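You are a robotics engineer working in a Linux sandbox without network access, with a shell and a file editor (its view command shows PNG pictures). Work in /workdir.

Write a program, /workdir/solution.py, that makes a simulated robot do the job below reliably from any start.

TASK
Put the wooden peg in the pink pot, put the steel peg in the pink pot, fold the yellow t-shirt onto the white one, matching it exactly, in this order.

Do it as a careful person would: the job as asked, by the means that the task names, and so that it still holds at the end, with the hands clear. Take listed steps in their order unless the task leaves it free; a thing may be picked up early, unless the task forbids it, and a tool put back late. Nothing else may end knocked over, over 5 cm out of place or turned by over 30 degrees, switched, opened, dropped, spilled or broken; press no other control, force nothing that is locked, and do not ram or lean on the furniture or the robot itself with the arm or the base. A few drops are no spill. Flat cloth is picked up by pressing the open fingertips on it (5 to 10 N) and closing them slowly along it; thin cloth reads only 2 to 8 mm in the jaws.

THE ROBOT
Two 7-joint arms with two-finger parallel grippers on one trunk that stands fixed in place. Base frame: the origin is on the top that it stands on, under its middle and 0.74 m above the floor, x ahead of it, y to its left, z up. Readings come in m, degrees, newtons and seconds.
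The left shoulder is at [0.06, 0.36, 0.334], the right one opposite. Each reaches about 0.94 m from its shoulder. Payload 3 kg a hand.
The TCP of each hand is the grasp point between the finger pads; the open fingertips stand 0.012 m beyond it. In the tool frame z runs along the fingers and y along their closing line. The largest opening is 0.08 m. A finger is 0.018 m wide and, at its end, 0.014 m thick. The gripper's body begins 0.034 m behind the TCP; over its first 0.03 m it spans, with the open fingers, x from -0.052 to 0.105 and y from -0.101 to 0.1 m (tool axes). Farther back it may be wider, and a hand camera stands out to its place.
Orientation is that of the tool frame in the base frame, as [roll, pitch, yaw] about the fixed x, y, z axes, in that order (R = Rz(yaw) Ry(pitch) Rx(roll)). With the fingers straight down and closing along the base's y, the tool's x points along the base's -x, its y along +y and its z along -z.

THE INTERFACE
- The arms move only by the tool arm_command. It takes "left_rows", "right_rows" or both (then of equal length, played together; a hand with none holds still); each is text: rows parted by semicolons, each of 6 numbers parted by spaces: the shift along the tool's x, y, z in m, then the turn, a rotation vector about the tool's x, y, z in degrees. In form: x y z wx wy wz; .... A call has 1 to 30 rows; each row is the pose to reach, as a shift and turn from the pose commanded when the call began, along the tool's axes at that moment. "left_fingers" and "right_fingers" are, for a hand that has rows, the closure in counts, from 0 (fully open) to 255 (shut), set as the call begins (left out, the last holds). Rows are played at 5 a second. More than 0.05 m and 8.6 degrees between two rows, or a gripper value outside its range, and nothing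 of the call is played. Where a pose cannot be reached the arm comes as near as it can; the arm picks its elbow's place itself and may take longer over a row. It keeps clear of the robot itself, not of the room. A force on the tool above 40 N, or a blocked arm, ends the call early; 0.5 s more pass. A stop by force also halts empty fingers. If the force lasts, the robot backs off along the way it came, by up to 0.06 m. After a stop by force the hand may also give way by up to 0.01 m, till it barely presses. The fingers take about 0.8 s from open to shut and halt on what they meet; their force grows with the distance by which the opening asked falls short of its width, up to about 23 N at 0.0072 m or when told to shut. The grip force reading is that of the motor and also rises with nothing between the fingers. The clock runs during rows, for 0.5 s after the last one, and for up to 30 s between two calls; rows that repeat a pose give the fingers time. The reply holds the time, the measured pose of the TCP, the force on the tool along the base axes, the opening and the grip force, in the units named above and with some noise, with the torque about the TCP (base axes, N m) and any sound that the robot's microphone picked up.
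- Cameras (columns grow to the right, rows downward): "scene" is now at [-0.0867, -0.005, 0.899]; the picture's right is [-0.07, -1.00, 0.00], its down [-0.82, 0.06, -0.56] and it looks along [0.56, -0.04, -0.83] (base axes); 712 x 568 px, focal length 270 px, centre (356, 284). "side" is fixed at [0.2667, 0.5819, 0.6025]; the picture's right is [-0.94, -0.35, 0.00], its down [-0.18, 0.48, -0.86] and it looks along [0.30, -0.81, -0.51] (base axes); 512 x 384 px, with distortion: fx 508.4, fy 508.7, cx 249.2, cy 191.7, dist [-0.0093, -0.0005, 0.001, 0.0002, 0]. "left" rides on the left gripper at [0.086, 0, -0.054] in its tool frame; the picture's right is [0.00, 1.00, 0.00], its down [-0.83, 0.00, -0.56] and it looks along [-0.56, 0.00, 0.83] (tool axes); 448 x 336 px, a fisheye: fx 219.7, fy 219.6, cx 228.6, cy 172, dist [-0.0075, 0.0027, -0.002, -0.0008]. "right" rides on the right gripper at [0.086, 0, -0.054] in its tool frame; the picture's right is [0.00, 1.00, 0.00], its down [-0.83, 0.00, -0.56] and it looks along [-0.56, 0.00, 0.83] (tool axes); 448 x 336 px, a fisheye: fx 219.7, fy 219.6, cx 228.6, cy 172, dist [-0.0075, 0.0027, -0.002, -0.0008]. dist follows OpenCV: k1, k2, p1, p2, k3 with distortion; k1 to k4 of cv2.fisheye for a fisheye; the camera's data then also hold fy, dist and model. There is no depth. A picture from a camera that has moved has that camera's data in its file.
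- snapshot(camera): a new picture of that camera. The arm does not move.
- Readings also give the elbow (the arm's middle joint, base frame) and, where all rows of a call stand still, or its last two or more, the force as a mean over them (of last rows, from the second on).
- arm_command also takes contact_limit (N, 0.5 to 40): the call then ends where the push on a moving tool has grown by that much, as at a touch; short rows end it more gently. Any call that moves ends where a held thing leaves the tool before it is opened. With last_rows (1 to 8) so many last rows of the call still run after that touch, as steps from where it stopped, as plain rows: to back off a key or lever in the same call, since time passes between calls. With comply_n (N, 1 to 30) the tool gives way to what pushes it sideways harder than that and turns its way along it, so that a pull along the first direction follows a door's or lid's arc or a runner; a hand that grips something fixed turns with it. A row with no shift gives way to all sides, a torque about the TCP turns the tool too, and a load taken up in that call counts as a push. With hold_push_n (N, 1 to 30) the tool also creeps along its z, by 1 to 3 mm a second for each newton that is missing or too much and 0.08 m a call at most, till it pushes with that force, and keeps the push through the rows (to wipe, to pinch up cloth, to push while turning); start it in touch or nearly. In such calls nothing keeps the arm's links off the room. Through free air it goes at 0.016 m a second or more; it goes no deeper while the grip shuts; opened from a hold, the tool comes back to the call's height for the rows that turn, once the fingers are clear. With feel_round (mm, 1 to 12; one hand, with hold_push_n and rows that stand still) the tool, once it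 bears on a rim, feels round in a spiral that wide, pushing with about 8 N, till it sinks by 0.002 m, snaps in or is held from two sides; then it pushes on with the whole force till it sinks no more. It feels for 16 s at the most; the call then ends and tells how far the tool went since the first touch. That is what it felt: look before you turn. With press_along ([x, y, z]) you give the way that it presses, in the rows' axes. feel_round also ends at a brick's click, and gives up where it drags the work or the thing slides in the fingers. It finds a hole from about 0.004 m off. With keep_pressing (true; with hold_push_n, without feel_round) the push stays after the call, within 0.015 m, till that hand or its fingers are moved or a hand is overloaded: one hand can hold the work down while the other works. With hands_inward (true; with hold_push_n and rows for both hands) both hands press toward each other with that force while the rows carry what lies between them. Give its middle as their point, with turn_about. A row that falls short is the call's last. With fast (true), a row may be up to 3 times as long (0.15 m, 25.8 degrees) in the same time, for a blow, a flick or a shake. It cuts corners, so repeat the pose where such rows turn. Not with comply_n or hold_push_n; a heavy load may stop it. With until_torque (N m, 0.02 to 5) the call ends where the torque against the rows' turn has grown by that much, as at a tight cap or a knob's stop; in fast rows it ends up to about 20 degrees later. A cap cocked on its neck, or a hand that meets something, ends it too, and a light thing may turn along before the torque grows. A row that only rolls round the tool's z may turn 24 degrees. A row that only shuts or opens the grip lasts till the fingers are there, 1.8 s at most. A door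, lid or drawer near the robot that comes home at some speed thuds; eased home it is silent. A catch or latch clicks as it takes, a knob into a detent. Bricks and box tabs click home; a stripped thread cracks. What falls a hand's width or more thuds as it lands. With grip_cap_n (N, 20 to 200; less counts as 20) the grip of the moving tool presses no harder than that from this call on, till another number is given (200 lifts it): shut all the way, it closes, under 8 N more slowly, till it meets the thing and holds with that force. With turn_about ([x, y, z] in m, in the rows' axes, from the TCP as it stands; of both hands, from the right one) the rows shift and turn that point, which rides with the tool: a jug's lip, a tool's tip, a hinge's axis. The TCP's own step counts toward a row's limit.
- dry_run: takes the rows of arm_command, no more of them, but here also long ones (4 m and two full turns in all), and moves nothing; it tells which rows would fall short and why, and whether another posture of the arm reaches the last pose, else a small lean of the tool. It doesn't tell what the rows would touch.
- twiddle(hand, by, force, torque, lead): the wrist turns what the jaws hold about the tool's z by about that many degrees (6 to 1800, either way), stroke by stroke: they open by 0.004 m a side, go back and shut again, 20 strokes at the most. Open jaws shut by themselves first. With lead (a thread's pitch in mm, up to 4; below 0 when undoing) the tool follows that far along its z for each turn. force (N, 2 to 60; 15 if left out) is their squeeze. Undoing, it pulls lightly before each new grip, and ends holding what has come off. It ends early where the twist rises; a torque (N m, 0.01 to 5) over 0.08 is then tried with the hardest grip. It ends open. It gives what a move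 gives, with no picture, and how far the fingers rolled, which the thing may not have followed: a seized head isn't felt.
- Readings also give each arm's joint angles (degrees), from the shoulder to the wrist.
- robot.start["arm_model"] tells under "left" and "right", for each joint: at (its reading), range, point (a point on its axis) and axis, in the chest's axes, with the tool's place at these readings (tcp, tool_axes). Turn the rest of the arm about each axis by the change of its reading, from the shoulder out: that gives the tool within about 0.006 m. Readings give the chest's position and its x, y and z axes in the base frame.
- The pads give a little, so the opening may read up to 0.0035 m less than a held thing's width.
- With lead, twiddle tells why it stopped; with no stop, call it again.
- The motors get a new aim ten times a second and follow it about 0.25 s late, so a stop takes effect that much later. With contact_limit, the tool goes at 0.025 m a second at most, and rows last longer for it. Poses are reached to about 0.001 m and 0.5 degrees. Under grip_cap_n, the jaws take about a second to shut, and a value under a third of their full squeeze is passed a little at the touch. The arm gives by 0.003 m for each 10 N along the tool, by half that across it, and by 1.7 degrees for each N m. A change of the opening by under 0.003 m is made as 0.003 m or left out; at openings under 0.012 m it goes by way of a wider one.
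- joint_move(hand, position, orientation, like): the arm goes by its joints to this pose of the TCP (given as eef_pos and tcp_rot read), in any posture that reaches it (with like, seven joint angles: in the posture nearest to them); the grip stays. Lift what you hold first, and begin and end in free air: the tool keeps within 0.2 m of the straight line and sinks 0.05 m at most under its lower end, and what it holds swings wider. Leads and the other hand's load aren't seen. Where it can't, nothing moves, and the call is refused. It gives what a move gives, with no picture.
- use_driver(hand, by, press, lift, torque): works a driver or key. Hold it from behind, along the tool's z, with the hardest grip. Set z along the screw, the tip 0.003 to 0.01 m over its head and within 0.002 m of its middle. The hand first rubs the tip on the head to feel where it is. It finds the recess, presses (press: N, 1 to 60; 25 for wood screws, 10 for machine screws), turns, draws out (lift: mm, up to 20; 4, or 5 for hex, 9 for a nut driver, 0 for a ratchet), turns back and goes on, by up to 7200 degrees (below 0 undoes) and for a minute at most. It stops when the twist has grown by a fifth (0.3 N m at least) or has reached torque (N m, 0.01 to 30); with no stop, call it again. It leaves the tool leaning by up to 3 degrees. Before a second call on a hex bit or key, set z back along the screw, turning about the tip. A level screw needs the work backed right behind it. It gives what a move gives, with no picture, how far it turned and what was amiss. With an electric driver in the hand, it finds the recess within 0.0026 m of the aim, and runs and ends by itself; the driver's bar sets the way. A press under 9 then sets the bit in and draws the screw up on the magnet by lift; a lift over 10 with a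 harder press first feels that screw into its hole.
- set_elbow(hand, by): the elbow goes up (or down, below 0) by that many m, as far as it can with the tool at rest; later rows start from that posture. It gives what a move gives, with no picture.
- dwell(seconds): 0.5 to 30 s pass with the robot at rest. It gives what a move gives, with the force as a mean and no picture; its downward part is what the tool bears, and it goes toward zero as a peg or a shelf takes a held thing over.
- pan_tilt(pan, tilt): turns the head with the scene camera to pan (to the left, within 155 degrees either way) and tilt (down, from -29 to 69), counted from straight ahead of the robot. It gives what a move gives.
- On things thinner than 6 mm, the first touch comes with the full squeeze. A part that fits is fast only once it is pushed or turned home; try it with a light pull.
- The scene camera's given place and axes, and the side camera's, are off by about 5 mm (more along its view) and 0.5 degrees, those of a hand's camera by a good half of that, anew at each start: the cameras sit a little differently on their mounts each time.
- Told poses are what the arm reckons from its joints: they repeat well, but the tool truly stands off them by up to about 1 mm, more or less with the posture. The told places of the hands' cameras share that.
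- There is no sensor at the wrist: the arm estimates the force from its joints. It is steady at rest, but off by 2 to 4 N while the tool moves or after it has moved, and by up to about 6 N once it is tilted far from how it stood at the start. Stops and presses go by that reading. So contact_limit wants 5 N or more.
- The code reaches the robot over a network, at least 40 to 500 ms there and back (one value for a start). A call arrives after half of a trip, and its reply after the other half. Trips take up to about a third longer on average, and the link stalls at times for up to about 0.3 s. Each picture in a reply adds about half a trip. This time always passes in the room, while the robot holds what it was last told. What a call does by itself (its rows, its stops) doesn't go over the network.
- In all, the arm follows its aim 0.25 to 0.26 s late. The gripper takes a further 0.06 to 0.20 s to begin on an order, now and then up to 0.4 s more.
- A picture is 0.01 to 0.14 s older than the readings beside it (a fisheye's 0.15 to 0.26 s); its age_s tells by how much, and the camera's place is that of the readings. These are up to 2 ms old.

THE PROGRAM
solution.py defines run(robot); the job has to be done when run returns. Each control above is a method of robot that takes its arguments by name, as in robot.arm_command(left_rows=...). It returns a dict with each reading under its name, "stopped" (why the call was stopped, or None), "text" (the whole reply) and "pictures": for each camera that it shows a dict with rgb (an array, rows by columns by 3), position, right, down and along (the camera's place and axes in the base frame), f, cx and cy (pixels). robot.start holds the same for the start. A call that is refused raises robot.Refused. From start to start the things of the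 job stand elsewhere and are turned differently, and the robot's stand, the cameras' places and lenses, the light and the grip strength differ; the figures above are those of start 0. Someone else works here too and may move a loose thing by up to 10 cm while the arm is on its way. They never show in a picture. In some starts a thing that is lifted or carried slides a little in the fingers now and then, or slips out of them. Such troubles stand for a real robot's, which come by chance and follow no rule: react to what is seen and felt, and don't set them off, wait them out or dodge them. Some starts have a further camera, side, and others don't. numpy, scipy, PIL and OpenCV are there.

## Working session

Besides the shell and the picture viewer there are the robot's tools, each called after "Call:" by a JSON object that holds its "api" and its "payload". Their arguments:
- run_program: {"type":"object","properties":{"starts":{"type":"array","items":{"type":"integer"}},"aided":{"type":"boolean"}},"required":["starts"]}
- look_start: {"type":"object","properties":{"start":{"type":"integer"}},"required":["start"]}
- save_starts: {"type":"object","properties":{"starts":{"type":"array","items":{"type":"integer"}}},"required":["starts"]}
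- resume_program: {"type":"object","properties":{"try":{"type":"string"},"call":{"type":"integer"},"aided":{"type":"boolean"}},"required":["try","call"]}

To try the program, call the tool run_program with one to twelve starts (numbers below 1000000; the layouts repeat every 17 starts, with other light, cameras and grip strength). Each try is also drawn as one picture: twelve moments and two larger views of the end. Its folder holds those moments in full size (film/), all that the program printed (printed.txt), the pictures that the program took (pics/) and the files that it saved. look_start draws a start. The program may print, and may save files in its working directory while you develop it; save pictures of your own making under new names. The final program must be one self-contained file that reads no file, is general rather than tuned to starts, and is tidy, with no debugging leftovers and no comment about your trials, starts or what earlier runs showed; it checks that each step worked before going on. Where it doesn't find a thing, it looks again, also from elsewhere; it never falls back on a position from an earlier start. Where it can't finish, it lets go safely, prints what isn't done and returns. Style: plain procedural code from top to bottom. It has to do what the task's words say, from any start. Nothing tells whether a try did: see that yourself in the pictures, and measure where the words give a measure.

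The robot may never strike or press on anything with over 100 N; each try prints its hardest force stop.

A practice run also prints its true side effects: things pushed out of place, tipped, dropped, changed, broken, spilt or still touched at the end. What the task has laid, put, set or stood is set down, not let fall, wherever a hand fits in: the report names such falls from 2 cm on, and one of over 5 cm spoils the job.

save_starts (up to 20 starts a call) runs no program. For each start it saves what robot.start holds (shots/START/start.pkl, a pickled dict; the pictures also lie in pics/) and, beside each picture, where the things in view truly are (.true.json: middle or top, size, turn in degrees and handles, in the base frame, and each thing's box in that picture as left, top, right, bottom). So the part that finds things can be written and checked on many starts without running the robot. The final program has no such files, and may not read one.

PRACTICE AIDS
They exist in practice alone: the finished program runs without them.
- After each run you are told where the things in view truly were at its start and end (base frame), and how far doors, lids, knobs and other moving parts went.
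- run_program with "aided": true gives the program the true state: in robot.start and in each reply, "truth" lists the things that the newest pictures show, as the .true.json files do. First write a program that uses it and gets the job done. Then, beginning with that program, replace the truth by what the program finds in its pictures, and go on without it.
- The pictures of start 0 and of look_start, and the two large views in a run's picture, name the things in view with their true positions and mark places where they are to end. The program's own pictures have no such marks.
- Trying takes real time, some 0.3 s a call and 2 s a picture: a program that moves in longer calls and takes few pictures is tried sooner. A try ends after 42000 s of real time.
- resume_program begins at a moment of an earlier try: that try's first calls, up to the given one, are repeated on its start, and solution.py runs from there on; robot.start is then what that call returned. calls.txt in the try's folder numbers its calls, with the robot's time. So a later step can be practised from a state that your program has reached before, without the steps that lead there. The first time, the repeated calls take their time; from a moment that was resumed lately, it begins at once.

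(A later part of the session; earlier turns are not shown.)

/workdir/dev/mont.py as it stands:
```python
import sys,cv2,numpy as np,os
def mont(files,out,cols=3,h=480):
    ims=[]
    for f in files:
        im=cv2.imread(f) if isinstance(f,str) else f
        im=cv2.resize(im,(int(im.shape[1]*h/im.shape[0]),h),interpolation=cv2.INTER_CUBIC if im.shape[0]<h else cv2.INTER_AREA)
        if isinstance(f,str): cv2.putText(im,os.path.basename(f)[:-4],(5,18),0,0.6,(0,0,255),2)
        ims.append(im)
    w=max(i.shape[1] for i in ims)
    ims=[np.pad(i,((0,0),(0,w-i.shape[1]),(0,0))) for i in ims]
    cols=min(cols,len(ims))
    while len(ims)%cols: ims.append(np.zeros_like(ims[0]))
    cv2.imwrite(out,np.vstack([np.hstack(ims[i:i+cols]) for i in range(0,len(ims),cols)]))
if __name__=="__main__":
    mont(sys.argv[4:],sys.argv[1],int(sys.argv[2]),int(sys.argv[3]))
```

```bash
cd /workdir; for r in 007_start25 008_start4; do echo == $r; cut -c1-260 runs/$r/log.txt | grep -v "^[a-z]* area"; ls runs/$r/pics/*.png | xargs -n1 basename | paste -sd' '; stat -c %y runs/$r/log.txt; done
```

```text
== 007_start25
tip [0.27666698 0.19686689] {'bite': 0.014, 'width': 0.03, 'opening': 0.06, 'wipe': 0.0}
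[pressed] t=58.8 real=35 | l 0.403 0.297 0.015 -151 -0 3 F[-2.8, 0.2, 13.7] w0.0301 | r 0.192 0.144 0.014 29 0 -3 F[-0.1, 0.0, 5.2] w0.0297
[shut] t=61.6 real=98 | l 0.409 0.288 0.016 -151 -0 3 F[-1.2, 1.9, 12.6] w0.0024 | r 0.197 0.135 0.014 29 0 -3 F[-0.2, 1.7, 5.4] w0.0000
[folded] t=65.0 real=177 | l 0.518 0.128 0.022 -151 0 0 F[-1.1, 0.1, 1.7] w0.0024 | r 0.255 0.028 0.021 29 0 0 F[-0.8, -0.2, -0.9] w0.0000
[side] t=77.1 real=313 | l 0.438 0.032 0.419 -90 -21 0 F[0.1, 0.8, -0.2] w0.0801 | r 0.450 -0.300 0.300 29 -0 -0 F[-0.5, 1.6, 0.6] w0.0602
tip [ 0.26685036 -0.20275935] {'bite': 0.02, 'trail': 22, 'opening': 0.012, 'wipe': 0.04, 'rise': 0.002, 'end_z': 0.024}
[pressed] t=81.5 real=340 | l 0.587 -0.058 0.015 -151 -0 -3 F[-1.8, -1.8, 3.6] w0.0357 | r 0.336 -0.138 0.014 29 -0 3 F[0.7, -0.5, 1.8] w0.0353
[shut] t=84.2 real=403 | l 0.579 -0.046 0.015 -152 -0 -3 F[0.2, -1.4, 4.4] w0.0035 | r 0.330 -0.126 0.014 29 0 3 F[2.2, -1.3, 9.0] w0.0024
[folded] t=87.7 real=474 | l 0.505 0.134 0.024 -151 0 22 F[-1.6, -1.0, 1.5] w0.0032 | r 0.284 -0.043 0.024 29 -0 -22 F[1.9, 2.2, 2.5] w0.0024
[side] t=100.5 real=633 | l 0.438 0.031 0.419 -90 -21 0 F[0.0, -0.3, 0.4] w0.0798 | r 0.451 -0.300 0.300 29 -0 0 F[0.8, 0.9, 0.2] w0.0119
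   resync right [-0.002 -0.001  0.014  0.116 -0.1    0.   ] 
[pressed] t=107.5 real=661 | l 0.586 0.276 0.023 -61 8 -6 F[-0.8, -0.1, 1.0] w0.0360 | r 0.638 0.172 0.028 119 8 6 F[0.1, 1.2, 0.0] w0.0360
[shut] t=110.2 real=705 | l 0.573 0.269 0.021 -61 8 -6 F[-0.4, -0.1, 0.9] w0.0000 | r 0.626 0.165 0.026 119 8 6 F[1.2, -0.3, 0.4] w0.0000
   resync left [ 0.013  0.007  0.063 -0.184  0.1   -0.7  ] 
   resync right [ 0.003  0.002  0.031 -0.1    0.012  0.5  ] 
[folded] t=116.2 real=757 | l 0.236 0.075 0.091 -61 8 -1 F[-0.8, 0.7, 1.0] w0.0000 | r 0.284 -0.034 0.059 119 8 1 F[0.7, 1.8, 1.3] w0.0000
[packet] t=127.3 real=801 | l 0.342 -0.021 0.339 -90 -21 -0 F[-1.3, 1.3, 0.3] w0.0798 | r 0.450 -0.300 0.300 119 -0 -0 F[-0.6, 0.9, -0.5] w0.0448
packet [0.42559028 0.11620223] 30.884260459287987 0.40518967486343493 0.20467553037184585
[pressed] t=131.9 real=830 | l 0.533 0.286 0.017 -19 -0 -6 F[-2.5, -0.7, 9.5] w0.0497 | r 0.450 -0.300 0.300 119 -0 -0 F[0.1, 2.1, -2.2] w0.0448
   stopped: stopped in row 3 (left hand): the force on the tool passed its limit at 40 N (the readings are from after the stop); the commanded pose is now the measured one
[carried] t=133.2 real=855 | l 0.530 0.276 0.016 -19 0 -6 F[-1.0, -1.1, 6.2] w0.0070 | r 0.450 -0.300 0.300 119 -0 -0 F[0.7, 1.9, -1.6] w0.0448
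[placed] t=138.1 real=982 | l 0.732 0.610 0.069 -24 -0 0 F[-1.3, -0.8, -0.2] w0.0042 | r 0.450 -0.300 0.300 119 -0 -0 F[0.6, 2.0, -1.6] w0.0448
[first] t=144.6 real=1072 | l 0.552 0.467 0.338 -90 -21 -0 F[-1.1, -1.2, -0.6] w0.0801 | r 0.450 -0.300 0.300 119 -0 -0 F[0.9, 0.6, -0.6] w0.0448
packet [0.63121695 0.425467  ] 40.0
[pressed] t=148.2 real=1081 | l 0.494 0.424 0.056 -90 -0 6 F[-1.2, -1.2, 0.6] w0.0500 | r 0.450 -0.300 0.300 119 -0 -0 F[0.5, 1.3, -0.2] w0.0448
[carried] t=150.6 real=1087 | l 0.483 0.424 0.074 -90 -0 0 F[-1.0, -0.5, -0.2] w0.0000 | r 0.450 -0.300 0.300 119 -0 -0 F[0.3, 1.2, -0.6] w0.0448
[placed] t=154.0 real=1100 | l 0.367 0.592 0.069 -124 0 0 F[-1.0, 0.9, 0.8] w0.0000 | r 0.450 -0.300 0.300 119 -0 -0 F[0.3, 2.1, 0.5] w0.0448
[end] t=160.1 real=1120 | l 0.552 0.467 0.338 -90 -21 -0 F[-0.9, 1.1, -1.2] w0.0801 | r 0.450 -0.300 0.300 119 -0 -0 F[0.9, 0.3, 0.7] w0.0448
{'name': 'folded white t-shirt', 'centre': [0.556, 0.569, 0.031], 'size': [0.189, 0.229, 0.021], 'yaw': 137.0, 'tilt': 0, 'foot_top_z': [0.021, 0.042]}
027_left.png 028_left.png 031_left.png 032_right.png 034_left.png 035_right.png 038_left.png 039_right.png 041_left.png 042_right.png 045_left.png 046_right.png 050_left.png 052_left.png 053_right.png 056_left.png 057_right.png 060_left.png 061_right.png 063_left.png 064_right.png 067_left.png 068_right.png 072_left.png 075_left.png 076_right.png 078_left.png 079_right.png 082_left.png 083_right.png 085_left.png 086_right.png 088_left.png 089_right.png 093_left.png 097_scene.png 098_side.png 100_side.png 104_left.png 108_scene.png 109_side.png 111_side.png 115_left.png
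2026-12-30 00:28:34.271619771 +0000
== 008_start4
tip [0.28162911 0.1853263 ] {'bite': 0.02, 'opening': 0.035, 'wipe': 0.05, 'rise': 0, 'end_z': 0.019}
[pressed] t=55.9 real=41 | l 0.409 0.287 0.017 -150 -0 3 F[-0.1, 2.6, 13.8] w0.0354 | r 0.199 0.135 0.014 30 -0 -3 F[1.9, -4.8, 6.9] w0.0351
[shut] t=57.9 real=92 | l 0.416 0.276 0.017 -150 -0 3 F[-2.0, 4.3, 17.1] w0.0034 | r 0.204 0.125 0.014 30 0 -3 F[1.3, 0.9, 8.6] w0.0027
[folded] t=60.4 real=156 | l 0.512 0.149 0.020 -150 0 0 F[-1.7, 2.9, 5.9] w0.0032 | r 0.260 0.029 0.019 30 0 -0 F[3.0, -0.2, 2.9] w0.0027
[side] t=70.5 real=276 | l 0.440 0.032 0.419 -90 -21 -0 F[0.3, 2.9, 1.0] w0.0799 | r 0.450 -0.300 0.300 30 -0 -0 F[1.6, 0.2, -0.9] w0.0347
tip [ 0.26383452 -0.21621153] {'bite': 0.014, 'width': 0.03, 'trail': 22, 'opening': 0.04, 'wipe': 0.03, 'end_z': 0.024}
[pressed] t=74.4 real=298 | l 0.596 -0.068 0.015 -150 0 -3 F[-1.1, 2.7, 8.0] w0.0302 | r 0.362 -0.166 0.014 30 0 3 F[1.3, -1.1, 2.3] w0.0297
[shut] t=76.3 real=343 | l 0.591 -0.060 0.016 -150 -0 -3 F[2.0, -1.1, 9.3] w0.0025 | r 0.356 -0.157 0.014 30 0 3 F[2.9, -2.8, 7.1] w0.0020
   stopped: stopped in row 10 (left hand): the force on the tool passed its limit at 62 N (the readings are from after the stop); the commanded pose is now the measured one
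[folded] t=79.8 real=424 | l 0.484 0.155 0.021 -150 -0 19 F[-0.4, 1.2, 3.7] w0.0024 | r 0.276 -0.021 0.026 30 0 -21 F[1.3, -0.2, 1.9] w0.0018
   stopped: stopped in row 4 (left hand): the force on the tool passed its limit at 73 N (the readings are from after the stop); the commanded pose is now the measured one
[side] t=91.0 real=552 | l 0.440 0.034 0.418 -90 -21 1 F[-0.1, 1.8, 2.5] w0.0795 | r 0.449 -0.301 0.300 30 0 -0 F[2.5, -0.4, -0.1] w0.0398
[pressed] t=94.9 real=568 | l 0.612 0.202 0.016 -60 0 -6 F[-3.3, 1.1, 6.2] w0.0360 | r 0.449 -0.301 0.300 30 0 -0 F[2.5, -0.5, -0.2] w0.0398
[shut] t=96.8 real=595 | l 0.601 0.195 0.014 -60 0 -6 F[1.2, 4.0, 5.5] w0.0000 | r 0.449 -0.301 0.300 30 0 -0 F[2.5, -0.5, -0.3] w0.0398
[folded] t=100.4 real=622 | l 0.271 -0.010 0.027 -60 0 0 F[-1.0, 1.6, 3.0] w0.0000 | r 0.449 -0.301 0.300 30 0 -0 F[2.6, -0.4, -0.3] w0.0398
[packet] t=106.2 real=680 | l 0.346 -0.021 0.339 -90 -21 0 F[-0.4, 1.8, 0.4] w0.0799 | r 0.450 -0.301 0.299 30 0 -0 F[2.6, -0.3, -0.5] w0.0398
packet [0.42869021 0.0995556 ] 30.154966511039426 0.4027829350446395 0.17234882171340912
[pressed] t=110.4 real=697 | l 0.541 0.264 0.017 -20 0 -6 F[-3.1, 1.7, 10.3] w0.0497 | r 0.449 -0.301 0.299 30 0 -0 F[2.1, -0.4, -1.0] w0.0398
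[carried] t=115.9 real=782 | l 0.587 0.562 0.082 -0 0 -1 F[0.8, -1.3, 1.6] w0.0041 | r 0.449 -0.300 0.300 30 0 -0 F[2.1, -0.3, -0.8] w0.0398
[placed] t=118.1 real=827 | l 0.725 0.624 0.066 -20 0 -1 F[-0.9, 0.2, -0.7] w0.0041 | r 0.449 -0.301 0.300 30 0 -0 F[2.1, -0.2, -0.8] w0.0398
[first] t=123.8 real=896 | l 0.548 0.487 0.336 -90 -20 0 F[-0.5, 2.9, 1.3] w0.0799 | r 0.449 -0.301 0.300 30 0 -0 F[1.9, 0.0, -1.3] w0.0398
packet [0.61632551 0.4663483 ] 43.0
[pressed] t=126.9 real=903 | l 0.475 0.417 0.054 -87 1 6 F[-0.7, 2.1, 1.4] w0.0500 | r 0.449 -0.300 0.300 30 0 -0 F[1.3, 0.0, -0.8] w0.0398
[carried] t=129.1 real=908 | l 0.465 0.417 0.072 -87 0 1 F[1.4, 1.1, 1.6] w0.0000 | r 0.449 -0.301 0.299 30 0 -0 F[1.4, 0.0, -1.0] w0.0398
[placed] t=131.4 real=916 | l 0.366 0.581 0.068 -120 0 0 F[2.6, -3.3, 12.2] w0.0000 | r 0.449 -0.301 0.300 30 0 -0 F[1.4, -0.2, -0.9] w0.0398
   resync left [ 0.002  0.001 -0.005 -0.2    0.1    0.5  ] 
[end] t=136.9 real=933 | l 0.548 0.486 0.339 -90 -21 0 F[-0.7, 1.7, -0.2] w0.0799 | r 0.449 -0.301 0.300 30 0 -0 F[2.3, 0.6, -1.0] w0.0398
{'name': 'folded white t-shirt', 'centre': [0.535, 0.546, 0.031], 'size': [0.189, 0.229, 0.021], 'yaw': 100.0, 'tilt': 0, 'foot_top_z': [0.021, 0.042]}
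027_left.png 028_left.png 031_left.png 032_right.png 034_left.png 035_right.png 037_left.png 038_right.png 041_left.png 042_right.png 044_left.png 045_right.png 049_left.png 052_left.png 053_right.png 055_left.png 056_right.png 059_left.png 060_right.png 062_left.png 063_right.png 066_left.png 067_right.png 071_left.png 073_left.png 076_left.png 078_left.png 081_left.png 083_left.png 085_left.png 089_scene.png 090_side.png 092_side.png 096_left.png 099_scene.png 100_side.png 102_side.png 106_left.png
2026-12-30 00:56:45.585697632 +0000
```

```bash
cd /workdir && P=runs/007_start25/pics; python3 dev/mont.py v/m.png 6 250 $P/{028,031,034,038,041,045}_left.png $P/{032,035,039,042,046}_right.png $P/050_left.png $P/{052,056,060,063,067,072}_left.png $P/{053,057,061,064,068}_right.png $P/093_left.png $P/{075,078}_left.png $P/{076,079}_right.png runs/008_start4/pics/{073,076}_left.png; P=runs/008_start4/pics; python3 dev/mont.py v/m2.png 6 250 $P/{028,031,034,037,041,044}_left.png $P/{032,035,038,042,045}_right.png $P/049_left.png $P/{052,055,059,062,066,071}_left.png $P/{053,056,060,063,067}_right.png $P/085_left.png
```

```text
(no output)
```

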